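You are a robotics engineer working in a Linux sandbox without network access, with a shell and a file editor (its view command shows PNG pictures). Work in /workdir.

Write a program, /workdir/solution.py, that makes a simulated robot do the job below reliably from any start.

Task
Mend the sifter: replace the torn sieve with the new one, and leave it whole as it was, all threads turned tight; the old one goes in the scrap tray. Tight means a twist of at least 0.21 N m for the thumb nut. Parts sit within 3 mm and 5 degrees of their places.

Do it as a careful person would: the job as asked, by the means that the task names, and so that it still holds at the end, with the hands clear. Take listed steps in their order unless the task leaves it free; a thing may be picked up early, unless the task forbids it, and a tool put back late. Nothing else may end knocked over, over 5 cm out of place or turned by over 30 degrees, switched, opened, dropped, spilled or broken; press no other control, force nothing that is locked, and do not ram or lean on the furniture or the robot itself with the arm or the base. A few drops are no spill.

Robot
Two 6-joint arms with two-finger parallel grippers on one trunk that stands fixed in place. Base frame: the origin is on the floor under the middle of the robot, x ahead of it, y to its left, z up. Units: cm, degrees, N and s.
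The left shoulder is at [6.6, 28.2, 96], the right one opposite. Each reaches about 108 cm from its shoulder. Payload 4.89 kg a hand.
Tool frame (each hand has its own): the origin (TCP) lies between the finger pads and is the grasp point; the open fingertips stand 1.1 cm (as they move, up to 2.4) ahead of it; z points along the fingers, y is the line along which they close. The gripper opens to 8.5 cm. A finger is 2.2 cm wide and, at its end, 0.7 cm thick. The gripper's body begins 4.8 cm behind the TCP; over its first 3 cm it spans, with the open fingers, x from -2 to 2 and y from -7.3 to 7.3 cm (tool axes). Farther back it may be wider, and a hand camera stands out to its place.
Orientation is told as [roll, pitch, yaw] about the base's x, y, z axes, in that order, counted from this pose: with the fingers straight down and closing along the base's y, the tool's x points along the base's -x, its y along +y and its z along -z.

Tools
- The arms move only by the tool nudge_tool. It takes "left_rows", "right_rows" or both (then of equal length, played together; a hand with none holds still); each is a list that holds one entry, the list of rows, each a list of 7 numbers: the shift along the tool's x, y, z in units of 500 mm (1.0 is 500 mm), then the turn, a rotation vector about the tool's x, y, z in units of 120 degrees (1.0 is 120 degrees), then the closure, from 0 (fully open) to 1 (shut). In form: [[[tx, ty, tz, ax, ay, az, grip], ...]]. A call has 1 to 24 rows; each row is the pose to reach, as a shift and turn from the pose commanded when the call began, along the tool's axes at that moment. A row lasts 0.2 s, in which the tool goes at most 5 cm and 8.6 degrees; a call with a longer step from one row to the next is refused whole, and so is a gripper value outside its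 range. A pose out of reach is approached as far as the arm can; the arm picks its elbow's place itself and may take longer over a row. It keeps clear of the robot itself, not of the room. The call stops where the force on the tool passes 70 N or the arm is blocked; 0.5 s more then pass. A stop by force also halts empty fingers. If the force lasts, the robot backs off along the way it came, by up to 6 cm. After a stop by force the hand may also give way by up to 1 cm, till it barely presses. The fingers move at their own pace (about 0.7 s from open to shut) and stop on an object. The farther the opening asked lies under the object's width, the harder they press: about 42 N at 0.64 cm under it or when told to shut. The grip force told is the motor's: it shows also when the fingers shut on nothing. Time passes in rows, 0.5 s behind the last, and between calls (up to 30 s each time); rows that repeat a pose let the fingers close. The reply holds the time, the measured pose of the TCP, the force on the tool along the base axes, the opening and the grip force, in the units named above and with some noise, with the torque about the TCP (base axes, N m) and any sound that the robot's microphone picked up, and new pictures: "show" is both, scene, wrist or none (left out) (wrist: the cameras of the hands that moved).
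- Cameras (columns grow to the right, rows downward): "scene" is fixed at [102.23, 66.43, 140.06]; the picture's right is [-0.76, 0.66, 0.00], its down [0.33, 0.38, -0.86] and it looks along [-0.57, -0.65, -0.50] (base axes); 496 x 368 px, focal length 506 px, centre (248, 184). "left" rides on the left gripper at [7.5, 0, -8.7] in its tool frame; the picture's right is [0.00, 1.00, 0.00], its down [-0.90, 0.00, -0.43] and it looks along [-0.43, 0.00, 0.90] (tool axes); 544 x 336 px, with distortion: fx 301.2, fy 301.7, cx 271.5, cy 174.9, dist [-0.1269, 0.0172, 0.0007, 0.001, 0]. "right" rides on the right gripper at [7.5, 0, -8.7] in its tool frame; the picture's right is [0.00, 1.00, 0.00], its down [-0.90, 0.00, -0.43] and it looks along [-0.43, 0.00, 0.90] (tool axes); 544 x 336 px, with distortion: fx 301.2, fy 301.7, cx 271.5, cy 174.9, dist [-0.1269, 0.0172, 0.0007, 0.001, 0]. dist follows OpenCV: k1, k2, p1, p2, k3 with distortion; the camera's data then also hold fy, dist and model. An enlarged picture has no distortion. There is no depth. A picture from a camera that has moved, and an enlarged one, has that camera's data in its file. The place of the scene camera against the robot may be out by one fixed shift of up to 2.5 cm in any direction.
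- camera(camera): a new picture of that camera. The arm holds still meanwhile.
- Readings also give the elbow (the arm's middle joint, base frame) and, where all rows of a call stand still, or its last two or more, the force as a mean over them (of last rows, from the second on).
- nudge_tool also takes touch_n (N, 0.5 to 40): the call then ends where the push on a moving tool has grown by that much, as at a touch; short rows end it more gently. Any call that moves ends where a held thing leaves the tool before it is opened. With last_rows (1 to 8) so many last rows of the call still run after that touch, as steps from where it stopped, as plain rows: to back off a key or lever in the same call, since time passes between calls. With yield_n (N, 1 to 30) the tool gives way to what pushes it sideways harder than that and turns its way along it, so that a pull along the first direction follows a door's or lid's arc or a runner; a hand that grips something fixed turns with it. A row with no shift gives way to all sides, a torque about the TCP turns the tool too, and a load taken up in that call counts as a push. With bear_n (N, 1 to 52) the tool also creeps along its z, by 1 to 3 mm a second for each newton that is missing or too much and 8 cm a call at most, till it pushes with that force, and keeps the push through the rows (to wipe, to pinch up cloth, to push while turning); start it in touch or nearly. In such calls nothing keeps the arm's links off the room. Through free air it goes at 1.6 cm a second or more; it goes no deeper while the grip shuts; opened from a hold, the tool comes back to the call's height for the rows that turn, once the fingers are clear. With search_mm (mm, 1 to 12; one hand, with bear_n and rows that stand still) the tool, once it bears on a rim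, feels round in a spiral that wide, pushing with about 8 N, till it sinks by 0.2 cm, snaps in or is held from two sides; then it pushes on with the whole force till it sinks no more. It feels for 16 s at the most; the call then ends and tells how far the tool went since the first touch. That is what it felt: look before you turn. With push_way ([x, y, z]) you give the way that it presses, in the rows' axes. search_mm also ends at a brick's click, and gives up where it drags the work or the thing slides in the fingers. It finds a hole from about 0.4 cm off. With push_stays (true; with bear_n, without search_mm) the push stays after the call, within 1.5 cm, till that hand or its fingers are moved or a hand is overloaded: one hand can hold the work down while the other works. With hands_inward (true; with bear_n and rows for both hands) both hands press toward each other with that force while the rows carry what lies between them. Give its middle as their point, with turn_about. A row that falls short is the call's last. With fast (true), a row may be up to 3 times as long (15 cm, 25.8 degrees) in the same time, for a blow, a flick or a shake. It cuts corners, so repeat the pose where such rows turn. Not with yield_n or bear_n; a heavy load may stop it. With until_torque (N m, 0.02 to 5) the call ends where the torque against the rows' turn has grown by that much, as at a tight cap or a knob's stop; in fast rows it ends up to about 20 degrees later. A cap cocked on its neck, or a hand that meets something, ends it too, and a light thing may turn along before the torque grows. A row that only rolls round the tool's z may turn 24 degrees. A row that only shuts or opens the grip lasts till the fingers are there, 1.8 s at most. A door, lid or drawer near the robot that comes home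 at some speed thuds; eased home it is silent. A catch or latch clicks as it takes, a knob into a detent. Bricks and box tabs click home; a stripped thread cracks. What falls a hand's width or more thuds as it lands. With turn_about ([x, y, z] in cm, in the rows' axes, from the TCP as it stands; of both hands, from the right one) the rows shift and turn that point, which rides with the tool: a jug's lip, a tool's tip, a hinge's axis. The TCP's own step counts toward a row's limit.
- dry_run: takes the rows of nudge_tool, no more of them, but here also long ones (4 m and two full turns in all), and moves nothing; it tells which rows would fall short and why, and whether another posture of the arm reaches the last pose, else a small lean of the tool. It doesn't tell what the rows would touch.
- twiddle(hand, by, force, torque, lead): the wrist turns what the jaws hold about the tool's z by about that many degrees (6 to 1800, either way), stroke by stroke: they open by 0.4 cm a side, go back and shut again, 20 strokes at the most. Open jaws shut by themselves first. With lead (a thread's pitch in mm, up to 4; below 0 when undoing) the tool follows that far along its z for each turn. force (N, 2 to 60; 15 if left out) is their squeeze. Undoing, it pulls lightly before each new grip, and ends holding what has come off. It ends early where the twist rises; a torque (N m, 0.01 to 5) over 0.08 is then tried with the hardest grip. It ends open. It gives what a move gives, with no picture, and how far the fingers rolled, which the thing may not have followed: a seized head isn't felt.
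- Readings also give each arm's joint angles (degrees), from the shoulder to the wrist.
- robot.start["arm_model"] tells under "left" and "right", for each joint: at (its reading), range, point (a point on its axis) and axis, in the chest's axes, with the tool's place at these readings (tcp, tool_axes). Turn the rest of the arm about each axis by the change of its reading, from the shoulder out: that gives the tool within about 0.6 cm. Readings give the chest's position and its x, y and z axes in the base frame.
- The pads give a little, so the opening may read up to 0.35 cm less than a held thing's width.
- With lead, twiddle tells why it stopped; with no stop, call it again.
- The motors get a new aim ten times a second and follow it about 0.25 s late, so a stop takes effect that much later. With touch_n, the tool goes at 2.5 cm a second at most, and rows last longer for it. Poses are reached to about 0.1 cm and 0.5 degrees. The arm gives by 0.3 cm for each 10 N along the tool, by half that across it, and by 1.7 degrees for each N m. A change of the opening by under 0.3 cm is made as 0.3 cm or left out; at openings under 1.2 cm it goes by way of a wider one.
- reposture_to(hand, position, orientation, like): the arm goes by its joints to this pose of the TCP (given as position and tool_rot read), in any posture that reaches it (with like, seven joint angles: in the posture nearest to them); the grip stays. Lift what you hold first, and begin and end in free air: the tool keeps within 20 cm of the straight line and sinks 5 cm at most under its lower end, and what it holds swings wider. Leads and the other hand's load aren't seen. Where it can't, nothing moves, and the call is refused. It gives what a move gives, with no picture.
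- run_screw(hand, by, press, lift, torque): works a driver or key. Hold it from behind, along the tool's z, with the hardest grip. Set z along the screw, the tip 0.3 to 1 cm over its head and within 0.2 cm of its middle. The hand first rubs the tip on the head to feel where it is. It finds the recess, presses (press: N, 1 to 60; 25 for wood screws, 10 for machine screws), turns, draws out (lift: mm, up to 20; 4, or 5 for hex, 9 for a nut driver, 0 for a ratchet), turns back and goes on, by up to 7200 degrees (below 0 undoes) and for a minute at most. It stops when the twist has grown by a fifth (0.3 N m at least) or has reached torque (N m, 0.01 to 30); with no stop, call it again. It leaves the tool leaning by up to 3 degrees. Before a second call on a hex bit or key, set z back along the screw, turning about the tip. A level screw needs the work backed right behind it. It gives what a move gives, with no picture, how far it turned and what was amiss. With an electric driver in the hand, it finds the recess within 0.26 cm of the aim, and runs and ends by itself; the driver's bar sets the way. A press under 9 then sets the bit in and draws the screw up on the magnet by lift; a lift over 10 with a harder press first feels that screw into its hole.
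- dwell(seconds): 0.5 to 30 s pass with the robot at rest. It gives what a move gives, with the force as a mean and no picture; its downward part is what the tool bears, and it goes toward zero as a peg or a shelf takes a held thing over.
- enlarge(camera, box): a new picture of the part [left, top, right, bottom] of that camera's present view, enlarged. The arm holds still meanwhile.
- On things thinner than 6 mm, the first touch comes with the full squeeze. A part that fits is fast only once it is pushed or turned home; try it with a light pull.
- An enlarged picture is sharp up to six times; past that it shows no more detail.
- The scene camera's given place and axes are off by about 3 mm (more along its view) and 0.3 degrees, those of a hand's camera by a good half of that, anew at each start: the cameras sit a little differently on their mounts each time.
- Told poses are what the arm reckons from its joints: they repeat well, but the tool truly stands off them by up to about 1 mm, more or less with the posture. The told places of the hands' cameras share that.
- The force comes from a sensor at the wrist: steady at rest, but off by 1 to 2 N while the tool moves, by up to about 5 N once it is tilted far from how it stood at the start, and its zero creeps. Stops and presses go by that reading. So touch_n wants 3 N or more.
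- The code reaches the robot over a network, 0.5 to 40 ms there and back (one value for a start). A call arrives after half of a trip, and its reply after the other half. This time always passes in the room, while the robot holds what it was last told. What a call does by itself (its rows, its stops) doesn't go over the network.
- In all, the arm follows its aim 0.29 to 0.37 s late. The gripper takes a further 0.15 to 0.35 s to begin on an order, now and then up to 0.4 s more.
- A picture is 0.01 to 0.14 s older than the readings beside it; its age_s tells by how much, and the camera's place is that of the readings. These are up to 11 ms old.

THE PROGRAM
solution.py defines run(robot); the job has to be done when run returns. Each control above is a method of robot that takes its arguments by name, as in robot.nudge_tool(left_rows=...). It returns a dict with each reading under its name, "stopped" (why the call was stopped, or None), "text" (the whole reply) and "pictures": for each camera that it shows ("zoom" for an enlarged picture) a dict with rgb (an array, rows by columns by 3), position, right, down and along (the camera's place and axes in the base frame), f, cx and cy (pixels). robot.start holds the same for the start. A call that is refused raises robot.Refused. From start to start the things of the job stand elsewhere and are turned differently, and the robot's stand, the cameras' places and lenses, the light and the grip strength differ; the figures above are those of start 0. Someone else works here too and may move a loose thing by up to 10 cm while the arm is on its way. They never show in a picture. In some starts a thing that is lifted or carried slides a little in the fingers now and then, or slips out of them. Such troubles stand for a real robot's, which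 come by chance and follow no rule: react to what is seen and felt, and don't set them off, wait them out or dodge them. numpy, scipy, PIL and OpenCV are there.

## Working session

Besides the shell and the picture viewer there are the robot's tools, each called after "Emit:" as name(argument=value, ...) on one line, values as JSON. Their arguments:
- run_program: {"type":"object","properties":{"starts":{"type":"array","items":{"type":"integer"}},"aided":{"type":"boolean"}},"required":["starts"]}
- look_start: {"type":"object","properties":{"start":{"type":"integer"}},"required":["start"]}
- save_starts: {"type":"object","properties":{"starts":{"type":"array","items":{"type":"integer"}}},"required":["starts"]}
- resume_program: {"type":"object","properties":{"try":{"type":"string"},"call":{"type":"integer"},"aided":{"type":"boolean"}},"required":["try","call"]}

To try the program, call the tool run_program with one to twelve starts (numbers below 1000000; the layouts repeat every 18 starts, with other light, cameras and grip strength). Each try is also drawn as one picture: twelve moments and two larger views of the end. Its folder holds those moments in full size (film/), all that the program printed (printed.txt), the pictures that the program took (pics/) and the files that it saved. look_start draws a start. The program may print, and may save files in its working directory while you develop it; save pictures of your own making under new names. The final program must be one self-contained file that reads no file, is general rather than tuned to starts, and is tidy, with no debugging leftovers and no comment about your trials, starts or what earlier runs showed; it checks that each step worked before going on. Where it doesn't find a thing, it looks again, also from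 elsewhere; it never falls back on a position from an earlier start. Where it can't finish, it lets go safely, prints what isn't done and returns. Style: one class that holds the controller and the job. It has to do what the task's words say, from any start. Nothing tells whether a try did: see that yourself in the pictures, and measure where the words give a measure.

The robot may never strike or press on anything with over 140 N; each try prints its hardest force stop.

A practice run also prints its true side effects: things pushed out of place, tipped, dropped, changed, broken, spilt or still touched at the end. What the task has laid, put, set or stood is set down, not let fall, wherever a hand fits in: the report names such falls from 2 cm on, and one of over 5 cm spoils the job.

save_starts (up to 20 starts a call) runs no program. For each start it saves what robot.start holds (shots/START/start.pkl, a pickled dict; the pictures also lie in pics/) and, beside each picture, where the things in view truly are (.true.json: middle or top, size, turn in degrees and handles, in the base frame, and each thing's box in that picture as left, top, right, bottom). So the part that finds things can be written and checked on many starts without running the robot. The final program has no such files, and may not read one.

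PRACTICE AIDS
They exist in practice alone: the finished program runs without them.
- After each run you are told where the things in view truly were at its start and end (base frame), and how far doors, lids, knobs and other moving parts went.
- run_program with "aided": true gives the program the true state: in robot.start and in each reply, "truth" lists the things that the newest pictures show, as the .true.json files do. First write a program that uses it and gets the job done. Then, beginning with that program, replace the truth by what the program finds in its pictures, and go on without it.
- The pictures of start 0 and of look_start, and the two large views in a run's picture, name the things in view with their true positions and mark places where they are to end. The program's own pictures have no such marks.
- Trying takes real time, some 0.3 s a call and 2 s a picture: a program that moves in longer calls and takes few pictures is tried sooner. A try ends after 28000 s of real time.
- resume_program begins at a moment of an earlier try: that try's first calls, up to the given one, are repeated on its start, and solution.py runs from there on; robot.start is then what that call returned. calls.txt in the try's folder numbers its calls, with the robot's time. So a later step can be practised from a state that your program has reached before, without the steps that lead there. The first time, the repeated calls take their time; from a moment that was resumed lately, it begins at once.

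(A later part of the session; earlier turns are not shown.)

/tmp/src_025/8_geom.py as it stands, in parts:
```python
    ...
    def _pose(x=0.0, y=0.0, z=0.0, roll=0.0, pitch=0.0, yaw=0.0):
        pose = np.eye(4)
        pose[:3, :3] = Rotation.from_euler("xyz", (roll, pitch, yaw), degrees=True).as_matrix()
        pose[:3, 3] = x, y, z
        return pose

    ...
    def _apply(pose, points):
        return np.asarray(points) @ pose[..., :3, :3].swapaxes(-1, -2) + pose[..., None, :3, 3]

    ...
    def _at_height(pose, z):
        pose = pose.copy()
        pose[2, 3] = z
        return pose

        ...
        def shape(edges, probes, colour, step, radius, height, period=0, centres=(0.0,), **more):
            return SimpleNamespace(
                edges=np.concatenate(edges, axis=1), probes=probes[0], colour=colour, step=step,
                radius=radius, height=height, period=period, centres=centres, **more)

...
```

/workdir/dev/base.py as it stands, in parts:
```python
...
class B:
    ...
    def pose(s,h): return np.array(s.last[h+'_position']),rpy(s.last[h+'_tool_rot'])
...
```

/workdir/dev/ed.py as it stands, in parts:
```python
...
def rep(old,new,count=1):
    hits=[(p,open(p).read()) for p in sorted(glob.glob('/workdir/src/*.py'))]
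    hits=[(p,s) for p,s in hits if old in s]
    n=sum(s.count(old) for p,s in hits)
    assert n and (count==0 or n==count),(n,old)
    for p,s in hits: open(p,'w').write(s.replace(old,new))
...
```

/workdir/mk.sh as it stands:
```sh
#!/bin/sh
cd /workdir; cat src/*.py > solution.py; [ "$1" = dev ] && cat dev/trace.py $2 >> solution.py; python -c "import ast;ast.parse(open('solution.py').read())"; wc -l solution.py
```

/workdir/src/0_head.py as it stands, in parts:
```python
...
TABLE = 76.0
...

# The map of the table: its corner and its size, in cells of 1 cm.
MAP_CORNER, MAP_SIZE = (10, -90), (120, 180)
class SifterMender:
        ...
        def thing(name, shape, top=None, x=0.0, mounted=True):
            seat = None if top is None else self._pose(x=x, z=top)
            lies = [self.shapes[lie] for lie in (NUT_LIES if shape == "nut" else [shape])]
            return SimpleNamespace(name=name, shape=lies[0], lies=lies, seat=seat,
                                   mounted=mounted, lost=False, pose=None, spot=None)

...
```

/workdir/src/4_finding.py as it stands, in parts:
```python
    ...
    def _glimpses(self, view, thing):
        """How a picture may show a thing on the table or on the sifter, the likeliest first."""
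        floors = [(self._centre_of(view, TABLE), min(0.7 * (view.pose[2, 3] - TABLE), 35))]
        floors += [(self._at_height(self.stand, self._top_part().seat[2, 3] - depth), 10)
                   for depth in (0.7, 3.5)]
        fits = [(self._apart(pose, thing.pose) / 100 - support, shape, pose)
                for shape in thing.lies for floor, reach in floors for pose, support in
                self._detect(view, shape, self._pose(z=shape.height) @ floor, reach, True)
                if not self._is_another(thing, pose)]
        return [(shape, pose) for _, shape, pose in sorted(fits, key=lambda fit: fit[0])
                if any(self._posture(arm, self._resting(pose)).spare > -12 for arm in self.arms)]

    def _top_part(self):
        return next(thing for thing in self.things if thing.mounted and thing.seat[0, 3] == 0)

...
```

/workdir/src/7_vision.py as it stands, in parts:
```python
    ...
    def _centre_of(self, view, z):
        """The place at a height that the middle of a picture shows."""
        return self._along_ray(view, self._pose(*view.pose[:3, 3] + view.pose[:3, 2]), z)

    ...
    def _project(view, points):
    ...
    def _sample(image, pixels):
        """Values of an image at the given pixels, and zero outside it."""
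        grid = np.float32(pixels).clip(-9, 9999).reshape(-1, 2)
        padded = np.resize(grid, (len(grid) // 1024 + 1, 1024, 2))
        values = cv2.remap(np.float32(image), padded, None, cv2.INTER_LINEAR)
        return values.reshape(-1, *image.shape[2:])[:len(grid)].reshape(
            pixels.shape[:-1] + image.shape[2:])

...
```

```bash
cd /workdir && cat src/7_vision.py src/8_geom.py; cat dev/trace.py; cat dev/x.py
```

```text
    # ---- Pictures

    def _picture(self, points=None, hide_held=True):
        """A picture from the working hand's camera, enlarged round the given points if it pays."""
        arm, hand = self.arm, self._hand()
        camera = self._camera(arm.lens, hand @ arm.mount, hand)
        size = np.array(camera.free.shape[::-1])
        pixels = np.array([(0, 0), size]) if points is None else self._project(camera, points)
        low, high = (pixels.min(0) - 6).clip(0, size - 40), (pixels.max(0) + 6).clip(40, size)
        if all(high - low < 0.75 * size):
            box = np.r_[low, np.maximum(high, low + 40)].astype(int).tolist()
            picture = self.robot.enlarge(camera=arm.name, box=box)["pictures"]["zoom"]
        else:
            picture = self.robot.camera(camera=arm.name)["pictures"][arm.name]
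        view = self._camera(picture, self._camera_pose(picture), hand, hide_held)
        rgb = picture["rgb"].astype(np.float32) / 255
        view.image = rgb / rgb.mean()
        view.hsv = cv2.cvtColor(cv2.GaussianBlur(rgb, (0, 0), 1.2), cv2.COLOR_RGB2HSV)
        view.hsv[..., 0] = self._wrap(view.hsv[..., 0])
        return view

    @staticmethod
    def _camera_pose(picture):
        pose = np.eye(4)
        pose[:3] = np.c_[picture["right"], picture["down"], picture["along"], picture["position"]]
        return pose

    def _camera(self, lens, told, hand, hide_held=True):
        """A calibrated camera, with a mask of what the fingers and their load leave free."""
        view = SimpleNamespace(
            pose=told if self.arm.correction is None else told @ self.arm.correction,
            focal=np.array([lens["f"], lens.get("fy", lens["f"])]),
            centre=np.array([lens["cx"], lens["cy"]]), dist=lens.get("dist", np.zeros(5)),
            free=np.ones(lens["rgb"].shape[:2], np.uint8))
        inner = self._reading("grip_width") / 2
        tip = FINGERTIP - (inner / 3.9) ** 3
        for side in (-1, 1):
            for half, ys, zs in ((1.15, (inner - 0.05, inner + 1.0), (-tip, 2.0)),
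                                 (1.3, (inner + 0.3, inner + 2.0), (0.8, 3.0)),
                                 (1.5, (inner + 0.8, 7.5), (3.0, 5.0))):
                box = [(x, side * y, z) for x in (-half, half) for y in ys for z in zs]
                self._mask(view, self._apply(hand, box))
        if self.held and hide_held:
            self._mask(view, self._apply(hand @ inv(self.grip), self._hull(self.held.shape, 0.2)))
        return view

    def _centre_of(self, view, z):
        """The place at a height that the middle of a picture shows."""
        return self._along_ray(view, self._pose(*view.pose[:3, 3] + view.pose[:3, 2]), z)

    def _along_ray(self, view, pose, z):
        """A pose moved along the line of sight to a height."""
        ray = pose[:3, 3] - view.pose[:3, 3]
        return self._pose(*ray * (z - pose[2, 3]) / ray[2]) @ pose

    def _mask(self, view, points):
        outline = cv2.convexHull(np.int32(self._project(view, points).clip(-9999, 9999)))
        cv2.fillConvexPoly(view.free, outline, 0)

    @staticmethod
    def _project(view, points):
        local = (points - view.pose[:3, 3]) @ view.pose[:3, :3]
        depth = np.maximum(local[..., 2], 0.5)
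        x, y = local[..., 0] / depth, local[..., 1] / depth
        k1, k2, p1, p2, k3 = view.dist
        r2 = x * x + y * y
        radial = 1 + r2 * (k1 + r2 * (k2 + r2 * k3))
        return view.centre + view.focal * np.stack(
            [x * radial + 2 * p1 * x * y + p2 * (r2 + 2 * x * x),
             y * radial + 2 * p2 * x * y + p1 * (r2 + 2 * y * y)], axis=-1)

    @staticmethod
    def _sample(image, pixels):
        """Values of an image at the given pixels, and zero outside it."""
        grid = np.float32(pixels).clip(-9, 9999).reshape(-1, 2)
        padded = np.resize(grid, (len(grid) // 1024 + 1, 1024, 2))
        values = cv2.remap(np.float32(image), padded, None, cv2.INTER_LINEAR)
        return values.reshape(-1, *image.shape[2:])[:len(grid)].reshape(
            pixels.shape[:-1] + image.shape[2:])

    @staticmethod
    def _coloured(view, colour):
        return (cv2.inRange(view.hsv, *np.float32(colour)) > 0) & (view.free > 0)

    @staticmethod
    def _scale(view, pose):
        """Pixels to a centimetre at a place."""
        return view.focal[0] / math.dist(view.pose[:3, 3], pose[:3, 3])

    @staticmethod
    def _gradients(view, blur):
        """The colour gradients to the right and downward, scaled to the height of a step."""
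        image = cv2.GaussianBlur(view.image, (0, 0), blur)
        return [cv2.Sobel(image, -1, *order, scale=blur * 0.31) for order in ((1, 0), (0, 1))]

    def _edge_strength(self, gradients, pixels, normals, length=0.0):
        """Squared contrast across the given normals, and in all directions together.

        Taking the mean over a length of each edge leaves out fine patterns like a sieve's mesh.
        """
        along = normals[..., ::-1] * (1, -1)
        stretch = np.array([pixels + t * along for t in np.linspace(-0.5, 0.5, 7 if length else 1)
                            * length])
        gx, gy = (self._sample(gradient, stretch).mean(0) for gradient in gradients)
        across = gx * normals[..., :1] + gy * normals[..., 1:]
        return (across ** 2).mean(-1), (gx ** 2 + gy ** 2).mean(-1)

    def _outline(self, view, shape, poses):
        """Pixels, normals and visibility of a shape's edge points at one pose or at many."""
        points = self._apply(poses, shape.edges[0])
        tangents, facing = (part @ poses[..., :3, :3].swapaxes(-1, -2) for part in shape.edges[1:])
        pixels = self._project(view, points)
        along = self._project(view, points + 0.01 * tangents) - pixels
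        normals = along[..., ::-1] * (1, -1) / (norm(along, axis=-1)[..., None] + 1e-9)
        shown = (facing * (view.pose[:3, 3] - points)).sum(-1) >= 0
        return pixels, normals, shown & (self._sample(view.free, pixels) > 0.99)

    def _fit(self, view, shape, start, freedom, slack=None):
        """Pull a shape onto a picture's edges.

        freedom gives the expected error of start along and about its own axes (zero holds it).
        Returns the pose and the share of the outline that the picture bears out.
        """
        scale, free = self._scale(view, start), np.flatnonzero(freedom)
        gradients = self._gradients(view, max(0.8, 0.02 * scale))
        noise, prior = max(0.6, 0.02 * scale), np.diag(np.take(freedom, free) ** -2.0)
        change, probe = np.zeros(6), np.diag([0.01] * 3 + [0.1] * 3)
        for shrink in (1.0, 1.0, 0.7, 0.5, 0.35, 0.25, 0.25):
            reach = max(2.5, (slack or 2 * shape.step) * scale * shrink)
            pose = start @ self._pose(*change)
            pixels, normals, shown = self._outline(view, shape, pose)
            offsets = np.arange(-math.ceil(reach) - 1, math.ceil(reach) + 2)
            across, total = self._edge_strength(
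                gradients, pixels[:, None] + offsets[:, None] * normals[:, None], normals[:, None],
                2 * shape.step * scale)
            height = np.sqrt(across)
            before, middle, after = height[:, :-2], height[:, 1:-1], height[:, 2:]
            peaks = (middle > before) & (middle >= after) & (across > 0.7 * total)[:, 1:-1]
            merit = peaks * np.minimum(middle, 0.4) * np.exp(-(offsets[1:-1] / reach) ** 2)
            best = np.arange(len(pixels)), merit.argmax(1)
            bend = np.minimum(before - 2 * middle + after, -1e-9)[best]
            error = offsets[1:-1][best[1]] + ((before - after)[best] / (2 * bend)).clip(-1, 1)
            strength = middle[best] * peaks[best] * shown
            weight = strength ** 2 / (strength ** 2 + 0.01) / (1 + (2.5 * error / reach) ** 2)
            weight *= 20 / len(pixels) / noise ** 2
            nudged = np.array([start @ self._pose(*(change + probe[k])) for k in free])
            moved = self._project(view, self._apply(nudged, shape.edges[0])) - pixels
            slope = (moved * normals).sum(-1) / probe[free, free][:, None]
            change[free] += np.linalg.solve((slope * weight) @ slope.T + prior,
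                                            (slope * weight) @ error - prior @ change[free])
        borne_out = (strength > 0.04) & (np.abs(error) < max(1.2, 0.07 * scale))
        return start @ self._pose(*change), borne_out.sum() / max(shown.sum(), 0.5 * len(shown))

    def _detect(self, view, shape, near, reach, askew=False):
        """Things of a shape within reach of a pose, the clearest first.

        They are taken to have its height and tilt, unless they may lie askew.
        """
        found, turn = [], 5.0 if shape.period else 0
        for start, step in self._candidates(view, shape, near, reach, askew):
            z = start[2, 3]
            starts = [self._along_ray(view, start, z + error)
                      for error in ((0, -0.6, 0.6) if self.arm.correction is None else (0,))]
            if askew and shape is self.shapes["nut on edge"]:
                starts.append(start @ self._pose(x=-0.7, yaw=180))
            pose, support = self._best_fit(view, shape, starts, (1, 1, 0.3, 0, 0, turn), 2 * step)
            found.append((self._along_ray(view, pose, z), support))
            if askew:
                fit = start, 0.0
                for spread in (1.0, 0.6, 0.4, 0.25)[:4 if reach < 3 else 2]:
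                    starts = [self._along_ray(view, fit[0], fit[0][2, 3] + 1.3 * spread * rise)
                              @ self._pose(0, 0, 0, *np.multiply(tilt, spread))
                              for rise in (0, 1, -1) for tilt in TILTS]
                    fit = self._best_fit(view, shape, starts, (1, 1, 1.5, 10, 10, turn),
                                         3 * step * spread)
                if fit[1] > support + 0.1 * (start[2, 2] > 0.99 and abs(fit[0][2, 3] - z) < 0.5):
                    found[-1] = fit
        return sorted((fit for fit in found if fit[1] >= GLIMPSED), key=lambda fit: -fit[1])

    def _best_fit(self, view, shape, starts, freedom, slack=None):
        """The best fit from several starts, of which the first is the likeliest."""
        fits = [self._fit(view, shape, start, freedom, slack) for start in starts]
        return max(fits, key=lambda fit: fit[1] + 0.04 * (fit is fits[0]))

    def _candidates(self, view, shape, near, reach, askew):
        """The poses on a grid round a pose that suit a picture best, and the grid's step."""
        step = max(shape.step, 1.2 / self._scale(view, near), reach / 130)
        line = np.arange(-reach, reach + step, step)
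        shifts = np.stack(np.meshgrid(line, line, [0]), axis=-1).reshape(-1, 3)
        if askew:
            shifts = shifts[self._sample(self.table_room, (near[:3, 3] + shifts)[:, :2]
                                         - MAP_CORNER) > 0]
        coloured = self._coloured(view, shape.colour)
        gradients = self._gradients(view, max(0.8, 0.6 * step * self._scale(view, near)))
        scores, best = np.full(len(shifts), -1.0), np.zeros((len(shifts), 4, 4))
        for attitude in self._attitudes(shape, reach, askew):
            probes = self._project(view, shifts[:, None] + self._apply(near @ attitude, shape.probes))
            likely = np.flatnonzero(self._sample(coloured, probes).mean(1) > 0.6)
            for first in range(0, len(likely), 4000):
                batch = likely[first:first + 4000]
                poses = np.tile(near @ attitude, (len(batch), 1, 1))
                poses[:, :3, 3] += shifts[batch]
                pixels, normals, shown = self._outline(view, shape, poses)
                across, total = self._edge_strength(gradients, pixels, normals)
                score = ((2 * across - total) / (total + 0.02) * shown).mean(1)
                better = score > scores[batch]
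                best[batch[better]], scores[batch[better]] = poses[better], score[better]
        for _ in range(6):
            if scores.max(initial=0) < 0.1:
                break
            index = scores.argmax()
            yield best[index], step
            scores[norm(shifts - shifts[index], axis=1) < 0.5 * shape.radius + step] = -1

    def _attitudes(self, shape, reach, askew):
        """The turns in which to look for a shape, and for a lost sieve or lid the tilts too."""
        step = 30 // (shape.radius + max(shape.centres))
        turns = min(shape.period / 2, 180 if askew else 6 * reach) // step
        for turn in np.arange(-turns, turns + 1):
            yield self._pose(yaw=turn * step)
        if askew and reach > 3 and shape.radius > 4:
            for tilt, yaw in itertools.product((25, 45, 65, 90), range(0, 360, 20)):
                angle = math.radians(tilt)
                rise = shape.radius * math.sin(angle) - shape.height * (1 - math.cos(angle))
                yield self._pose(z=rise, pitch=tilt, yaw=yaw)

    # ---- Geometry

    @staticmethod
    def _pose(x=0.0, y=0.0, z=0.0, roll=0.0, pitch=0.0, yaw=0.0):
        pose = np.eye(4)
        pose[:3, :3] = Rotation.from_euler("xyz", (roll, pitch, yaw), degrees=True).as_matrix()
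        pose[:3, 3] = x, y, z
        return pose

    @staticmethod
    def _values(pose):
        """The six numbers that _pose takes."""
        return np.r_[pose[:3, 3], Rotation.from_matrix(pose[:3, :3]).as_euler("xyz", degrees=True)]

    @staticmethod
    def _apply(pose, points):
        return np.asarray(points) @ pose[..., :3, :3].swapaxes(-1, -2) + pose[..., None, :3, 3]

    @staticmethod
    def _apart(first, second):
        """Level distance between two poses."""
        return math.dist(first[:2, 3], second[:2, 3])

    @staticmethod
    def _wrap(angle):
        return (angle + 180.0) % 360.0 - 180.0

    @staticmethod
    def _at_height(pose, z):
        pose = pose.copy()
        pose[2, 3] = z
        return pose

    def _with_yaw(self, pose, yaw):
        """An upright pose at the same place."""
        return self._pose(*pose[:3, 3], yaw=yaw)

    @staticmethod
    def _ring(radius, z=0.0, count=36, x=0.0, facing=0):
        """Points, tangents and the side from which each shows (outward 1, inward -1, any 0)."""
        angle = np.linspace(0, 2 * np.pi, count, endpoint=False) + 0.1
        out = np.c_[np.cos(angle), np.sin(angle), np.zeros(count)]
        return np.array([out * radius + (x, 0, z), np.cross((0, 0, 1), out), out * facing])

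    @staticmethod
    def _rectangle(half_x, half_y, corner, spacing):
        """The straight parts of a level rectangle, laid out as in _ring."""
        rows = []
        for along, length, width in (((1, 0, 0), half_x, half_y), ((0, 1, 0), half_y, half_x)):
            along, across = np.array(along), np.cross((0, 0, 1), along)
            for t in np.linspace(corner - length, length - corner, round(2 * length / spacing)):
                rows += [(along * t + across * side, along, (0, 0, 0)) for side in (-width, width)]
        return np.array(rows).swapaxes(0, 1)

    def _make_shapes(self):
        """What each kind of thing looks like, the room that it takes and how it is gripped."""
        ring, rectangle = self._ring, self._rectangle

        def shape(edges, probes, colour, step, radius, height, period=0, centres=(0.0,), **more):
            return SimpleNamespace(
                edges=np.concatenate(edges, axis=1), probes=probes[0], colour=colour, step=step,
                radius=radius, height=height, period=period, centres=centres, **more)

        def nut(edges, probes, height, depth, period=0, **lie):
            return shape(edges, probes, GREY, 0.12, 1.5, height, period, pinch=(0.0, depth),
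                         width=2.95, squeeze=2.6, opening=4.6, lie=self._pose(**lie))

        rim = [ring(5.02, 0, 48), ring(4.76, 0, 48), ring(4.68, -3.15, 48, facing=-1)]
        wall = dict(pinch=(4.85, -1.25), width=0.4, squeeze=0.0, opening=2.5)
        tip = [ring(0.275, 0, 24), ring(0.4, -0.125, 24, facing=-1)]
        holes = [ring(0.48, 0, 24, x) for x in (-ROD_OFFSET, ROD_OFFSET)]
        arcs = [ring(radius, z, facing=1) @ self._pose(pitch=-90)[:3, :3]
                for radius, z in ((1.49, 0.2), (1.49, -0.9), (0.9, -1.4))]
        ends = [np.array([[(x, y, 0)], [(1, 0, 0)], [(0, 0, 0)]]) for y in (-1.49, 1.49)
                for x in np.linspace(-0.75, 0.05, 6)]
        for edge in arcs + ends:
            edge[0] -= (0, 0, 1.49)
        return {
            "nut": nut([ring(1.49), ring(0.415, 0, 24), ring(1.47, -1.1, 24, facing=1)],
                       ring(0.95, 0, 8), 1.6, -0.6),
            "nut on edge": nut(arcs + ends, ring(0.4, -0.1, 8, -0.35), 2.98, -1.49, 360,
                               x=0.2, z=-1.49, pitch=90),
            "upturned nut": nut([ring(1.49, -0.5), ring(0.9), ring(0.42, -0.1, 24),
                                 ring(1.47, -1.6, 24, facing=1)],
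                                ring(0.95, -0.3, 8), 1.6, -0.75, z=-1.6, pitch=180),
            "bar": shape([rectangle(9.5, 1.3, 0.3, 0.8), *holes], ring(0.6, 0, 6), PALE, 0.25,
                         2.0, 1.4, 180, (-8.0, -4.0, 0.0, 4.0, 8.0),
                         pinch=(0.0, -0.5), width=2.65, squeeze=2.15, opening=4.6),
            "lid": shape([ring(1.47, -0.05), ring(4.98, -2.15, 48)], ring(0.8, 0, 8), GREY, 0.2,
                         5.05, 3.0, pinch=(0.0, -0.8), width=3.0, squeeze=2.5, opening=4.8),
            "sieve": shape(rim, ring(1.5, -3.0, 8), GREY, 0.2, 5.0, 3.9, **wall),
            "torn sieve": shape(rim, ring(2.5, -3.0, 8), DULL, 0.2, 5.0, 3.9, **wall),
            "tray": shape([rectangle(7.5, 7.5, 1.5, 1.0)], ring(3.5, -2.6, 8), RED, 0.4,
                          9.5, 3.0, 90),
            "bare rod": shape([*tip, ring(0.76, -2.3, 24)], ring(0.1, 0, 3), GREY, 0.06, 0.8, 2.3),
            "rod in bar": shape([*tip, ring(0.5, -0.9, 24, facing=1)], ring(0.1, 0, 3), GREY,
                                0.06, 0.8, 0.9),
        }

    def _hull(self, shape, margin):
        """Points round the top and the bottom of a shape, in its own frame."""
        return np.concatenate([self._ring(shape.radius + margin, z, 12, x)[0]
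                               for x in shape.centres for z in (0.0, -shape.height)])


def run(robot):
    SifterMender(robot).run()


# ======== dev tracer ========
import pickle as _pk, time as _tm, traceback as _tb
import builtins as _bi
def print(*a):
    with open('log.txt', 'a') as f: _bi.print(*a, file=f)
    if not str(a[0]).startswith((' ', 'Done')): _bi.print(*a)
_N = [0]; _D = [0]; _TR = {}
def _f(m, a):
    if isinstance(a, np.ndarray) and a.shape == (4, 4):
        v = m._values(a); return '<%.2f %.2f %.2f|%.1f %.1f %.1f>' % tuple(v)
    if isinstance(a, SimpleNamespace):
        if hasattr(a, 'name'): return a.name
        if hasattr(a, 'edges'): return [k for k, v in m.shapes.items() if v is a][0]
        if hasattr(a, 'low'): return '%s[%.0f,%.0f]' % (a.arm.name, a.low, a.high)
        return 'view%s' % getattr(a, 'n', '')
    if isinstance(a, (list, tuple)): return '(' + ','.join(_f(m, b) for b in a[:3]) + ')'
    if isinstance(a, (float, np.floating)): return '%.2f' % a
    return str(a)[:70]
def _wrapm(name, extra=None):
    old = getattr(SifterMender, name)
    def new(m, *a, **k):
        r = old(m, *a, **k)
        print('  %6.1f c%d %s(%s) -> %s %s' % (m.state['time'], m.robot.calls, name[1:], ' '.join(_f(m, b) for b in a), _f(m, r), extra(m) if extra else ''))
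        return r
    setattr(SifterMender, name, new)
def _st(m):
    return '%s F%s T%s w%.2f/%.0f' % (_f(m, m._hand()), m._reading('contact_force'), m._reading('ft_torque')[2], m._reading('grip_width'), m._reading('grip_force'))
for _n in ('_close_on', '_turn', '_lower', '_set_down', '_lift', '_is_caught', '_regrip'): _wrapm(_n, _st)
_wrapm('_detect'); _wrapm('_release', _st); _wrapm('_confirm'); _wrapm('_set_stand'); _wrapm('_tip_over')
_wrapm('_reserve', lambda m: [_f(m, t.spot) for t in m.things if t.spot is not None][-9:] if 0 else '')
_wrapm('_calibrate', lambda m: np.round(m._values(m.arm.correction), 3))
_og = SifterMender._gauge
def _gauge(m, resting=False):
    g = m.grip; fits = []; of = m._fit
    m._fit = lambda *a, **k: (fits.append(of(*a, **k)), fits[-1])[1]
    _og(m, resting); del m._fit
    print('  %6.1f GAUGE %s %s q%.2f/%.2f w%.2f v%d %s' % (m.state['time'], m.held.name, _f(m, g @ inv(m.grip)), fits[0][1], max(f[1] for f in fits), m._reading('grip_width'), _N[0] - 1, 'bias' + _f(m, m.bias) if resting else ''))
SifterMender._gauge = _gauge
_op = SifterMender._picture
def _picture(m, points=None, hide_held=True):
    v = _op(m, points, hide_held); v.n = _N[0]; _N[0] += 1
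    _pk.dump(dict(pic=m.robot.pic, pose=v.pose, free=v.free, hand=m._hand(), arm=m.arm.name, cal=m.arm.correction is not None, held=m.held and m.held.name, grip=m.grip, width=m._reading('grip_width'), truth=m.robot.truth), open('v%03d.pkl' % v.n, 'wb'))
    return v
SifterMender._picture = _picture
_od = SifterMender._detect
def _detect(m, view, shape, near, reach, askew=False):
    r = _od(m, view, shape, near, reach, askew)
    _TR.setdefault('det', []).append((view.n, _f(m, shape), near, reach, r)); _pk.dump(_TR, open('trace.pkl', 'wb'))
    return r
SifterMender._detect = _detect
_oa = SifterMender._attempt
def _attempt(m, title, *a):
    d = {k: v for k, v in vars(m).items() if k != 'robot'}
    _pk.dump(d, open('ck%d.pkl' % m.robot.calls, 'wb')); print('  CK', m.robot.calls, title)
    return _oa(m, title, *a)
SifterMender._attempt = _attempt
def _restore(robot, path):
    m = SifterMender.__new__(SifterMender); d = _pk.load(open(path, 'rb')); vars(m).update(d)
    m.robot = _R(robot); m.robot.calls = int(path.split('ck')[-1][:-4]); m.state = {**m.state, **robot.start}
    old, m.shapes = m.shapes, m._make_shapes()
    m.bias = np.eye(4); m.snags = []
    for t in m.things:
        k = [k for k, v in old.items() if v is t.shape][0]; t.shape = m.shapes[k]; t.lost = False
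        t.lies = [m.shapes[n] for n in (NUT_LIES if 'nut' in k else [k])]
    return m
def _tru(m, *names):
    return ' '.join('%s(%s y%d t%d)' % (x['name'].split()[0][:5], ' '.join(map(str, x['centre'])), x['yaw'], x['tilt']) for x in _TR['truth'][-1][2] if 'centre' in x and any(n in x['name'] for n in names))
class _R:
    def __init__(s, r): s.r = r; s.start = r.start; s.Refused = r.Refused; s.calls = 0; s.truth = None
    def __getattr__(s, n):
        def call(**k):
            o = getattr(s.r, n)(**k); s.calls += 1
            if o.get('pictures'): s.pic = list(o['pictures'].values())[0]; s.truth = o.get('truth')
            if o.get('truth'): _TR.setdefault('truth', []).append((s.calls, {k: v for k, v in o.items() if k.endswith(('_position', '_tool_rot', 'contact_force', 'ft_torque', 'grip_width')) or k == 'time'}, o['truth']))
            odd = [l for l in o['text'].split('\n') if not l.startswith(('right_', 'left_', 'chest', 'time', 'left joints', 'right joints')) and 'as was asked' not in l and 'amount asked' not in l]
            if odd and n == 'nudge_tool': print('      c%d NOTE' % s.calls, [l[:200] for l in odd])
            return o
        return call
_os = SifterMender._search
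def _search(m, t):
    k = {'cla': 'clamp', 'lid': 'sieve lid', 'tor': 'torn', 'upp': 'red', 'new': 'new', 'scr': 'tray'}.get(t.name[:3], 'nut'); t0 = _tm.time(); n0 = _N[0]
    try: _os(m, t)
    finally: print('  FOUND' if not t.lost else '  NOTFOUND', t.name, _f(m, t.shape), _f(m, t.pose), 'views %d-%d' % (n0, _N[0] - 1), '%.0fs' % (_tm.time() - t0), _tru(m, k) if 'truth' in _TR else '')
SifterMender._search = _search
def run(robot):
    m = SifterMender(_R(robot))
    try: m.run()
    except Exception: print(_tb.format_exc())
    _TR.update(room=m.table_room); _pk.dump(_TR, open('trace.pkl', 'wb'))

def run(robot):
    m = _restore(robot, '/workdir/runs/025_start2024/ck246.pkl')
    rng = np.random.default_rng(2); done = []
    def drop(k, part, dx, dy, dz):
        m._fetch(part, [m.stand @ part.seat], m._choices(part, 8))
        goal = m._pose(dx, dy, dz) @ m.stand @ part.seat @ m.grip
        m._travel(m._hover(goal)); m._follow([goal])
        print('  DROP', k, part.name, dx, dy, dz); done.append(k)
        m._set_opening(m._reading('grip_width') + 0.8)
    try:
        k = 0
        for part, offsets in ((m.new, [(0.5, 0.3, 3), (0, 1.5, 8), (0, -4, 9), (-6, 3, 11)]), (m.upper, [(0.3, -1, 5), (1, 3, 7)]), (m.lid, [(0.5, 1, 4), (0, 3.5, 6), (0, -7, 6)]), (m.bar, [(0, 0.6, 4), (1, -3, 5)])):
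            for o in offsets:
                k += 1
                m._attempt('drop', lambda: k in done or drop(k, part, *o))
            m._attempt('mount', m._mount, part)
    except Exception: print(_tb.format_exc())
    _pk.dump(_TR, open('trace.pkl', 'wb'))
```

```bash
cd /workdir && cat dev/ed.py dev/regl.py dev/ask.py dev/reask.py && cat > /tmp/e.py <<'EOF'
import sys; sys.path.insert(0,'/workdir/dev')
from ed import *
rep('''        if askew and reach > 3 and shape.radius > 4:
            for tilt, yaw in itertools.product((25, 45, 65, 90), range(0, 360, 20)):''',
'''        if askew and reach == HEAP_REACH and shape.radius > 4:
            for tilt, yaw in itertools.product((25, 45), range(0, 360, 20)):''')
rep('''            probes = self._project(view, shifts[:, None] + self._apply(near @ attitude, shape.probes))
            likely = np.flatnonzero(self._sample(coloured, probes).mean(1) > 0.6)''',
'''            probes = shifts[:, None] + self._apply(near @ attitude, shape.probes)
            colour = self._sample(coloured, self._project(view, probes)).mean(1)
            likely = np.flatnonzero(colour > 0.6)''')
rep('''        floors = [(self._centre_of(view, TABLE), min(0.7 * (view.pose[2, 3] - TABLE), 35))]
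        floors += [(self._at_height(self.stand, self._top_part().seat[2, 3] - depth), 10)
                   for depth in (0.7, 3.5)]''',
'''        floors = [(self._centre_of(view, TABLE), min(0.7 * (view.pose[2, 3] - TABLE), 35)),
                  (self._pose(*thing.pose[:2, 3], TABLE), HEAP_REACH)]
        floors += [(self._at_height(self.stand, self._top_part().seat[2, 3] - depth), HEAP_REACH)
                   for depth in (0.7, 3.5)]''')
rep('''# The map of the table''', '''# How far round the sifter, and round where it fell, a thing may lie propped up on another.
HEAP_REACH = 10

# The map of the table''')
EOF
python /tmp/e.py && ./mk.sh && time python dev/regl.py 031_start2024:6,7,14 030_start2024:2,9,12
```

```text
import glob
def rep(old,new,count=1):
    hits=[(p,open(p).read()) for p in sorted(glob.glob('/workdir/src/*.py'))]
    hits=[(p,s) for p,s in hits if old in s]
    n=sum(s.count(old) for p,s in hits)
    assert n and (count==0 or n==count),(n,old)
    for p,s in hits: open(p,'w').write(s.replace(old,new))
def method(name,new):
    """replace a whole method (with its decorator)"""
    import re
    for p in sorted(glob.glob('/workdir/src/*.py')):
        s=open(p).read()
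        m=re.search(r'(    @staticmethod\n)?    def '+name+r'\(.*?(?=\n    @staticmethod\n|\n    def |\n\ndef |\Z)',s,re.S)
        if m:
            tail=s[m.end():]
            new=new.strip('\n')
            body=(new+'\n'+('\n' if not tail else '')) if new else ''
            open(p,'w').write(s[:m.start()]+body+(tail if new else tail[1:])); return
    raise KeyError(name)
"""regl.py run:n,n : redo the askew wide detections"""
from off import *
m.table_room=np.ones((180,120),np.float32); m.arm=SimpleNamespace(correction=np.eye(4))
f=lambda p,q:'<%.1f %.1f %.1f t%.0f>%.2f'%(*p[:3,3],np.degrees(np.arccos(min(1,p[2,2]))),q)
ims=[]
for a in sys.argv[1:]:
    run,_,sel=a.partition(':'); it={}
    for n,sh,near,reach,r in dets(run):
        if reach<=2.0 or sel and str(n) not in sel.split(','): continue
        v=load(run,n)
        for nr in ([near] if reach>10 else [near,m._pose(z=-2.8)@near]):
            t=time.time(); new=m._detect(v,m.shapes[sh],nr,reach,True)
            print(n,sh[:6],'%.0f'%reach,' '.join(f(*x) for x in new[:4]),'%.1fs'%(time.time()-t))
            it.setdefault(n,[]).extend((m.shapes[sh],p,q) for p,q in new[:3] if q>.68)
    ims+=[draw(load(run,n),x,1,str(n)) for n,x in it.items()]
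grid(ims,3,'pics/a1.png',(600,450))
"""ask.py run:n,n : logged views with the logged askew fits"""
from off import *
ims=[]
for a in sys.argv[1:]:
    run,sel=a.split(':'); D=dets(run)
    for n in map(int,sel.split(',')):
        v=load(run,n); it=[(m.shapes[d[1]],p,q) for d in D if d[0]==n for p,q in d[4][:2]]
        ims.append(draw(v,it,1,f'{run[:3]} {n}'))
grid(ims,3,'pics/a1.png',(600,450))
"""reask.py run[:n,n] : redo the askew close-up detections"""
from off import *
import re
m.table_room=np.ones((180,120),np.float32); m.arm=SimpleNamespace(correction=np.eye(4))
f=lambda p,q:'<%.2f %.2f %.2f|%.0f %.0f %.0f>%.2f'%(*m._values(p),q)
for a in sys.argv[1:]:
    run,_,sel=a.partition(':')
    for n,sh,near,reach,r in dets(run):
        if reach!=2.0 or sel and str(n) not in sel.split(','): continue
        v=load(run,n); t=time.time(); new=m._detect(v,m.shapes[sh],near,reach,True)
        tr=[(x['name'][:5],x['centre'],x['tilt']) for x in v.d['truth'] if 'centre' in x and np.hypot(*(np.array(x['centre'])-near[:3,3])[:2])<3 and abs(x['centre'][2]-near[2,3])<4]
        if r or new: print(n,sh[:6],f(*r[0]) if r else '-','=>',f(*new[0]) if new else '-','%.1fs'%(time.time()-t),tr[-1:])
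1321 solution.py
6 sieve 29 <85.0 34.7 78.5 t2>0.93 <80.4 -5.3 78.8 t3>0.88 2.0s
6 sieve 10 <64.7 13.9 88.8 t48>0.76 3.6s
6 sieve 10 <64.7 13.9 88.8 t48>0.76 4.0s
7 sieve 34 <84.1 33.9 79.9 t0>0.85 <65.2 15.7 82.2 t11>0.62 <64.5 14.4 84.5 t15>0.61 <63.3 17.3 81.5 t18>0.58 2.2s
7 sieve 10 <64.7 14.8 89.1 t4>0.66 <65.0 13.8 87.3 t25>0.64 2.8s
7 sieve 10 <65.2 14.0 87.5 t22>0.69 <64.1 16.4 85.4 t38>0.61 3.0s
14 sieve 34 <80.1 -5.2 78.8 t4>0.93 <64.7 14.4 81.6 t2>0.56 2.6s
14 sieve 10 <64.6 14.7 88.0 t19>0.67 <54.7 5.4 92.0 t60>0.57 4.1s
14 sieve 10 <65.1 14.1 88.5 t49>0.80 <63.6 16.7 85.2 t44>0.67 <65.8 14.7 89.5 t48>0.57 3.9s
2 sieve 29 <84.8 34.6 78.7 t2>0.92 <80.3 -5.2 79.0 t3>0.84 <64.9 16.5 79.9 t0>0.58 <66.4 16.8 84.4 t7>0.55 2.2s
2 sieve 10 <64.5 15.0 88.5 t13>0.87 <68.5 17.8 91.8 t63>0.77 <69.6 24.5 91.6 t58>0.57 5.8s
2 sieve 10 <64.5 15.0 88.5 t13>0.91 <69.9 20.4 86.4 t63>0.86 6.4s
9 sieve 34 <84.4 34.4 78.8 t2>0.93 <64.9 15.6 83.8 t24>0.65 2.4s
9 sieve 10 <65.2 14.0 90.3 t21>0.72 <64.3 15.8 87.7 t16>0.64 3.6s
9 sieve 10 <64.9 14.7 88.6 t32>0.70 <66.5 15.1 87.7 t41>0.60 <64.4 17.0 84.4 t12>0.59 <65.5 13.4 84.5 t36>0.57 3.7s
12 sieve 34 <80.2 -5.2 78.8 t4>0.92 <84.3 34.2 79.2 t2>0.92 <66.2 15.9 84.0 t22>0.60 <64.1 14.5 83.7 t5>0.56 2.2s
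12 sieve 10 <64.4 14.9 88.8 t15>0.79 5.9s
12 sieve 10 <64.5 14.8 89.0 t23>0.70 5.4s
real	1m6.656s
user	1m5.516s
sys	0m1.462s
```

```bash
cd /workdir && cat > /tmp/e.py <<'EOF'
import sys; sys.path.insert(0,'/workdir/dev')
from ed import *
rep('''                if fit[1] > support + 0.1 * (start[2, 2] > 0.99 and abs(fit[0][2, 3] - z) < 0.5):
                    found[-1] = fit''','''                level = start[2, 2] > 0.99 and abs(fit[0][2, 3] - z) < 0.5
                if fit[1] > support + 0.1 * level and fit[0][2, 2] > 0.56:
                    found[-1] = fit''')
EOF
python /tmp/e.py && ./mk.sh dev dev/x.py
```

```text
1432 solution.py
```

Emit:
resume_program(try="025_start2024", call=246, aided=true)

```text
start 2024: the program ran to its end; ended at 1198 s after 296 calls; force stops 0; side effects: none; picture: runs/032_start2024/film.png
truly, at the start (base frame, cm): sifter stand middle [64.7, 14.8, 86.0], turned 3.0 degrees; sieve pan middle [64.7, 14.8, 79.7], turned 3.0 degrees; blue sieve middle [64.7, 14.8, 82.9], turned 3.0 degrees; new sieve middle [42.6, 26.3, 77.9], turned -178.0 degrees; red sieve middle [64.7, 14.8, 89.3], turned 3.0 degrees; sieve lid middle [64.7, 14.8, 92.2], turned 3.0 degrees; clamp bar middle [64.7, 14.8, 94.4], turned 3.0 degrees; thumb nut middle [56.7, 14.3, 95.9], turned 3.0 degrees; thumb nut middle [72.6, 15.2, 95.9], turned 3.0 degrees; torn sieve middle [64.7, 14.8, 86.1], turned 3.0 degrees; scrap tray top [79.9, -5.0, 76.4], turned -45.0 degrees
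truly, at the end (base frame, cm): sifter stand middle [64.7, 14.9, 86.0], turned 3.0 degrees; sieve pan middle [64.7, 15.0, 79.7], turned 3.0 degrees; blue sieve middle [64.7, 15.0, 82.9], turned 3.0 degrees; new sieve middle [64.8, 15.3, 87.0], turned 173.0 degrees; red sieve middle [84.2, 34.0, 77.9], turned 21.0 degrees; sieve lid middle [68.0, 45.0, 77.5], turned 21.0 degrees; clamp bar middle [67.2, 32.9, 76.7], turned -30.0 degrees; thumb nut middle [80.0, 24.0, 76.8], turned 89.0 degrees; thumb nut middle [54.9, 30.0, 76.8], turned 85.0 degrees; torn sieve middle [79.9, -4.9, 78.3], turned -14.0 degrees; scrap tray top [79.9, -5.0, 76.4], turned -45.0 degrees; scrap tray middle [79.9, -5.0, 77.5], turned -45.0 degrees
Trying again to drop: the new sieve has slipped out of the fingers
Trying again to drop: the new sieve has slipped out of the fingers
Traceback (most recent call last):
  File "solution.py", line 1429, in run
    m._attempt('drop', lambda: k in done or drop(k, part, *o))
    ~~~~~~~~~~^^^^^^^^^^^^^^^^^^^^^^^^^^^^^^^^^^^^^^^^^^^^^^^^
  File "solution.py", line 1379, in _attempt
    return _oa(m, title, *a)
  File "solution.py", line 132, in _attempt
    self._search(thing)
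    ~~~~~~~~~~~~^^^^^^^
  File "solution.py", line 1406, in _search
    try: _os(m, t)
         ~~~^^^^^^
  File "solution.py", line 527, in _search
    raise RuntimeError(f"the {thing.name} is nowhere to be seen")
RuntimeError: the new sieve is nowhere to be seen
```

```bash
cd /workdir && grep "FOUND\|DROP\|Trying\|set_down" runs/032_start2024/log.txt | cut -c1-220; grep -n "detect" runs/032_start2024/log.txt | cut -c1-230 | sed -n 1,70p
```

```text
  DROP 1 new sieve 0.5 0.3 3
Trying again to drop: the new sieve has slipped out of the fingers
  FOUND new sieve sieve <64.49 15.01 88.39|0.9 -15.1 1.7> views 2-3 31s new(65.0 15.0 86.5 y-174 t15)
  DROP 2 new sieve 0 1.5 8
Trying again to drop: the new sieve has slipped out of the fingers
  NOTFOUND new sieve sieve <64.75 11.72 96.71|-0.1 -0.2 1.8> views 6-134 458s new(64.8 15.3 87.0 y173 t72)
2:   444.9 c248 detect(view0 sieve <42.55 26.33 79.90|0.0 0.0 0.0> 1.50 False) -> ((<42.49 26.36 79.90|0.0 0.0 0.0>,0.89)) 
9:   465.3 c261 detect(view2 sieve <77.27 11.12 79.90|0.0 0.0 0.0> 28.66 True) -> ((<84.68 34.46 78.87|1.5 -1.0 0.0>,0.90),(<80.41 -5.30 78.79|-1.6 -2.8 -0.7>,0.89),(<66.49 14.51 84.31|24.3 7.2 2.6>,0.57)) 
10:   465.3 c261 detect(view2 sieve <65.27 10.57 79.90|0.0 0.0 0.0> 10 True) -> ((<67.25 15.27 85.29|1.1 28.5 -19.9>,0.62),(<63.31 16.49 84.11|-6.0 48.3 159.9>,0.56),(<66.99 13.70 82.29|-0.0 45.0 -80.0>,0.56)) 
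11:   465.3 c261 detect(view2 sieve <64.58 15.02 88.10|0.0 0.0 1.7> 10 True) -> ((<64.41 14.98 88.51|-1.0 -15.4 1.7>,0.87),(<70.01 25.96 89.58|1.2 54.4 41.5>,0.69),(<63.52 13.33 90.86|-17.4 39.3 -116.2>,0.60)) 
12:   465.3 c261 detect(view2 sieve <64.58 15.02 85.30|0.0 0.0 1.7> 10 True) -> ((<64.31 14.68 88.68|-4.3 28.3 -138.3>,0.75),(<69.31 18.52 90.17|-18.0 45.0 21.7>,0.56),(<67.09 15.92 85.27|-4.3 21.5 1.2>,0.55)) 
13:   489.7 c263 detect(view3 sieve <64.41 14.98 88.51|0.0 0.0 1.7> 2.00 True) -> ((<64.49 15.01 88.39|0.9 -15.1 1.7>,0.99)) 
14:   489.7 c263 detect(view3 sieve <64.41 14.98 88.51|-1.0 -15.4 1.7> 2.00 True) -> ((<64.49 15.01 88.39|0.9 -15.1 1.7>,0.99)) 
17:   493.5 c265 detect(view4 sieve <64.49 15.01 88.39|0.9 -15.1 1.7> 1.50 False) -> ((<64.46 15.00 88.39|0.9 -15.1 1.7>,0.98)) 
24:   514.6 c278 detect(view6 sieve <76.62 12.22 79.90|0.0 0.0 0.0> 28.67 True) -> ((<84.65 34.44 78.86|1.5 -1.1 0.0>,0.89),(<80.33 -5.27 78.96|-1.4 -2.5 -0.2>,0.85)) 
25:   514.6 c278 detect(view6 sieve <64.75 11.72 79.90|0.0 0.0 0.0> 10 True) -> () 
26:   514.6 c278 detect(view6 sieve <64.58 15.02 88.10|0.0 0.0 1.7> 10 True) -> () 
27:   514.6 c278 detect(view6 sieve <64.58 15.02 85.30|0.0 0.0 1.7> 10 True) -> ((<64.12 14.26 89.16|-8.2 32.5 -98.7>,0.56)) 
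28:   529.7 c280 detect(view7 sieve <64.12 14.26 89.16|0.0 0.0 -98.7> 2.00 True) -> () 
29:   529.7 c280 detect(view7 sieve <64.12 14.26 89.16|-8.2 32.5 -98.7> 2.00 True) -> ((<64.81 14.50 88.08|-9.4 10.8 -95.6>,0.56)) 
30:   536.6 c282 detect(view8 sieve <64.12 14.26 89.16|0.0 0.0 -98.7> 2.00 True) -> () 
31:   536.6 c282 detect(view8 sieve <64.12 14.26 89.16|-8.2 32.5 -98.7> 2.00 True) -> () 
32:   545.3 c285 detect(view9 sieve <65.61 -8.06 79.90|0.0 0.0 0.0> 34.27 True) -> ((<80.07 -5.16 78.96|-3.0 -1.8 0.0>,0.92)) 
33:   545.3 c285 detect(view9 sieve <64.75 11.72 79.90|0.0 0.0 0.0> 10 True) -> () 
34:   545.3 c285 detect(view9 sieve <64.58 15.02 88.10|0.0 0.0 1.7> 10 True) -> () 
35:   545.3 c285 detect(view9 sieve <64.58 15.02 85.30|0.0 0.0 1.7> 10 True) -> () 
36:   561.3 c287 detect(view10 sieve <81.14 22.34 79.90|0.0 0.0 0.0> 34.23 True) -> ((<80.17 -5.18 78.81|-2.3 -2.7 -0.8>,0.89),(<83.99 33.84 79.90|0.0 0.0 0.0>,0.64)) 
37:   561.3 c287 detect(view10 sieve <64.75 11.72 79.90|0.0 0.0 0.0> 10 True) -> () 
38:   561.3 c287 detect(view10 sieve <64.58 15.02 88.10|0.0 0.0 1.7> 10 True) -> () 
39:   561.3 c287 detect(view10 sieve <64.58 15.02 85.30|0.0 0.0 1.7> 10 True) -> () 
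40:   575.7 c289 detect(view11 sieve <57.65 40.01 79.90|0.0 0.0 0.0> 35 True) -> ((<84.99 33.87 78.66|0.2 -1.3 -0.2>,0.88)) 
41:   575.7 c289 detect(view11 sieve <64.75 11.72 79.90|0.0 0.0 0.0> 10 True) -> () 
42:   575.7 c289 detect(view11 sieve <64.58 15.02 88.10|0.0 0.0 1.7> 10 True) -> ((<63.37 10.15 91.09|12.5 39.7 -18.4>,0.61)) 
43:   575.7 c289 detect(view11 sieve <64.58 15.02 85.30|0.0 0.0 1.7> 10 True) -> ((<65.83 6.98 87.61|12.0 40.1 -18.4>,0.69)) 
44:   583.4 c291 detect(view12 sieve <65.83 6.98 87.61|0.0 0.0 -18.4> 2.00 True) -> () 
45:   583.4 c291 detect(view12 sieve <65.83 6.98 87.61|12.0 40.1 -18.4> 2.00 True) -> () 
46:   592.1 c294 detect(view13 sieve <65.83 6.98 87.61|0.0 0.0 -18.4> 2.00 True) -> () 
47:   592.1 c294 detect(view13 sieve <65.83 6.98 87.61|12.0 40.1 -18.4> 2.00 True) -> () 
48:   593.9 c296 detect(view14 sieve <63.37 10.15 91.09|0.0 0.0 -18.4> 2.00 True) -> () 
49:   593.9 c296 detect(view14 sieve <63.37 10.15 91.09|12.5 39.7 -18.4> 2.00 True) -> () 
50:   596.2 c298 detect(view15 sieve <63.37 10.15 91.09|0.0 0.0 -18.4> 2.00 True) -> () 
51:   596.2 c298 detect(view15 sieve <63.37 10.15 91.09|12.5 39.7 -18.4> 2.00 True) -> () 
52:   601.6 c300 detect(view16 sieve <78.61 50.27 79.90|0.0 0.0 0.0> 35 True) -> ((<83.34 34.36 80.86|-0.0 0.3 -0.0>,0.89),(<67.65 45.18 77.74|-3.6 4.1 -0.1>,0.75)) 
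53:   601.6 c300 detect(view16 sieve <64.75 11.72 79.90|0.0 0.0 0.0> 10 True) -> ((<67.33 7.34 81.10|-19.1 26.5 -140.4>,0.65),(<64.76 14.66 84.45|-4.2 20.7 140.2>,0.56)) 
54:   601.6 c300 detect(view16 sieve <64.58 15.02 88.10|0.0 0.0 1.7> 10 True) -> ((<64.32 13.70 87.74|1.3 39.2 -118.3>,0.68),(<63.79 18.64 90.24|-7.3 31.4 160.9>,0.61),(<61.75 17.49 91.45|1.8 46.6 -118.3>,0.57)) 
55:   601.6 c300 detect(view16 sieve <64.58 15.02 85.30|0.0 0.0 1.7> 10 True) -> ((<63.29 19.70 86.14|-12.6 36.2 84.6>,0.60),(<64.89 12.94 87.16|1.8 25.2 -118.3>,0.59),(<62.16 15.80 89.49|-13.2 45.6 -138.5>,0.58)) 
56:   613.7 c302 detect(view17 sieve <64.32 13.70 87.74|0.0 0.0 -118.3> 2.00 True) -> () 
57:   613.7 c302 detect(view17 sieve <64.32 13.70 87.74|1.3 39.2 -118.3> 2.00 True) -> () 
58:   619.5 c304 detect(view18 sieve <64.32 13.70 87.74|0.0 0.0 -118.3> 2.00 True) -> () 
59:   619.5 c304 detect(view18 sieve <64.32 13.70 87.74|1.3 39.2 -118.3> 2.00 True) -> ((<63.96 14.06 89.07|14.2 16.2 -118.5>,0.57)) 
60:   622.7 c306 detect(view19 sieve <67.33 7.34 79.90|0.0 0.0 -140.4> 2.00 True) -> () 
61:   622.7 c306 detect(view19 sieve <67.33 7.34 81.10|-19.1 26.5 -140.4> 2.00 True) -> () 
62:   625.0 c308 detect(view20 sieve <67.33 7.34 79.90|0.0 0.0 -140.4> 2.00 True) -> () 
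63:   625.0 c308 detect(view20 sieve <67.33 7.34 81.10|-19.1 26.5 -140.4> 2.00 True) -> () 
64:   628.2 c310 detect(view21 sieve <63.79 18.64 90.24|0.0 0.0 160.9> 2.00 True) -> () 
65:   628.2 c310 detect(view21 sieve <63.79 18.64 90.24|-7.3 31.4 160.9> 2.00 True) -> () 
66:   630.3 c312 detect(view22 sieve <63.79 18.64 90.24|0.0 0.0 160.9> 2.00 True) -> () 
67:   630.3 c312 detect(view22 sieve <63.79 18.64 90.24|-7.3 31.4 160.9> 2.00 True) -> () 
68:   632.5 c314 detect(view23 sieve <62.16 15.80 89.49|0.0 0.0 -138.5> 2.00 True) -> () 
69:   632.5 c314 detect(view23 sieve <62.16 15.80 89.49|-13.2 45.6 -138.5> 2.00 True) -> ((<64.07 13.82 88.73|-21.6 31.2 -134.5>,0.59)) 
70:   637.3 c316 detect(view24 sieve <62.16 15.80 89.49|0.0 0.0 -138.5> 2.00 True) -> () 
71:   637.3 c316 detect(view24 sieve <62.16 15.80 89.49|-13.2 45.6 -138.5> 2.00 True) -> () 
72:   648.2 c319 detect(view25 sieve <63.29 19.70 86.14|0.0 0.0 84.6> 2.00 True) -> () 
73:   648.2 c319 detect(view25 sieve <63.29 19.70 86.14|-12.6 36.2 84.6> 2.00 True) -> () 
74:   654.4 c321 detect(view26 sieve <63.29 19.70 86.14|0.0 0.0 84.6> 2.00 True) -> () 
75:   654.4 c321 detect(view26 sieve <63.29 19.70 86.14|-12.6 36.2 84.6> 2.00 True) -> () 
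76:   659.4 c323 detect(view27 sieve <61.75 17.49 91.45|0.0 0.0 -118.3> 2.00 True) -> () 
77:   659.4 c323 detect(view27 sieve <61.75 17.49 91.45|1.8 46.6 -118.3> 2.00 True) -> () 
78:   663.1 c325 detect(view28 sieve <61.75 17.49 91.45|0.0 0.0 -118.3> 2.00 True) -> () 
79:   663.1 c325 detect(view28 sieve <61.75 17.49 91.45|1.8 46.6 -118.3> 2.00 True) -> () 
80:   666.9 c327 detect(view29 sieve <90.64 30.07 79.90|0.0 0.0 0.0> 32.93 True) -> ((<84.16 34.11 79.04|0.0 -2.9 -0.0>,0.90),(<104.61 46.86 78.28|-0.4 17.6 0.0>,0.68),(<65.18 16.48 83.12|-18.1 5.1 -1.5>,0.60)) 
81:   666.9 c327 detect(view29 sieve <64.75 11.72 79.90|0.0 0.0 0.0> 10 True) -> ((<65.10 16.46 82.95|1.3 18.5 80.0>,0.60)) 
82:   666.9 c327 detect(view29 sieve <64.58 15.02 88.10|0.0 0.0 1.7> 10 True) -> ((<64.89 17.36 89.49|4.1 24.8 -118.3>,0.56)) 
83:   666.9 c327 detect(view29 sieve <64.58 15.02 85.30|0.0 0.0 1.7> 10 True) -> ((<65.02 17.34 89.27|-0.2 27.3 -138.3>,0.58)) 
84:   675.7 c329 detect(view30 sieve <65.10 16.46 82.95|0.0 0.0 80.0> 2.00 True) -> () 
85:   675.7 c329 detect(view30 sieve <65.10 16.46 82.95|1.3 18.5 80.0> 2.00 True) -> () 
```

```bash
cd /workdir && python dev/ask.py 032_start2024:2,3,6,7,8,9,14,16,17
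```

```text
(no output)
```

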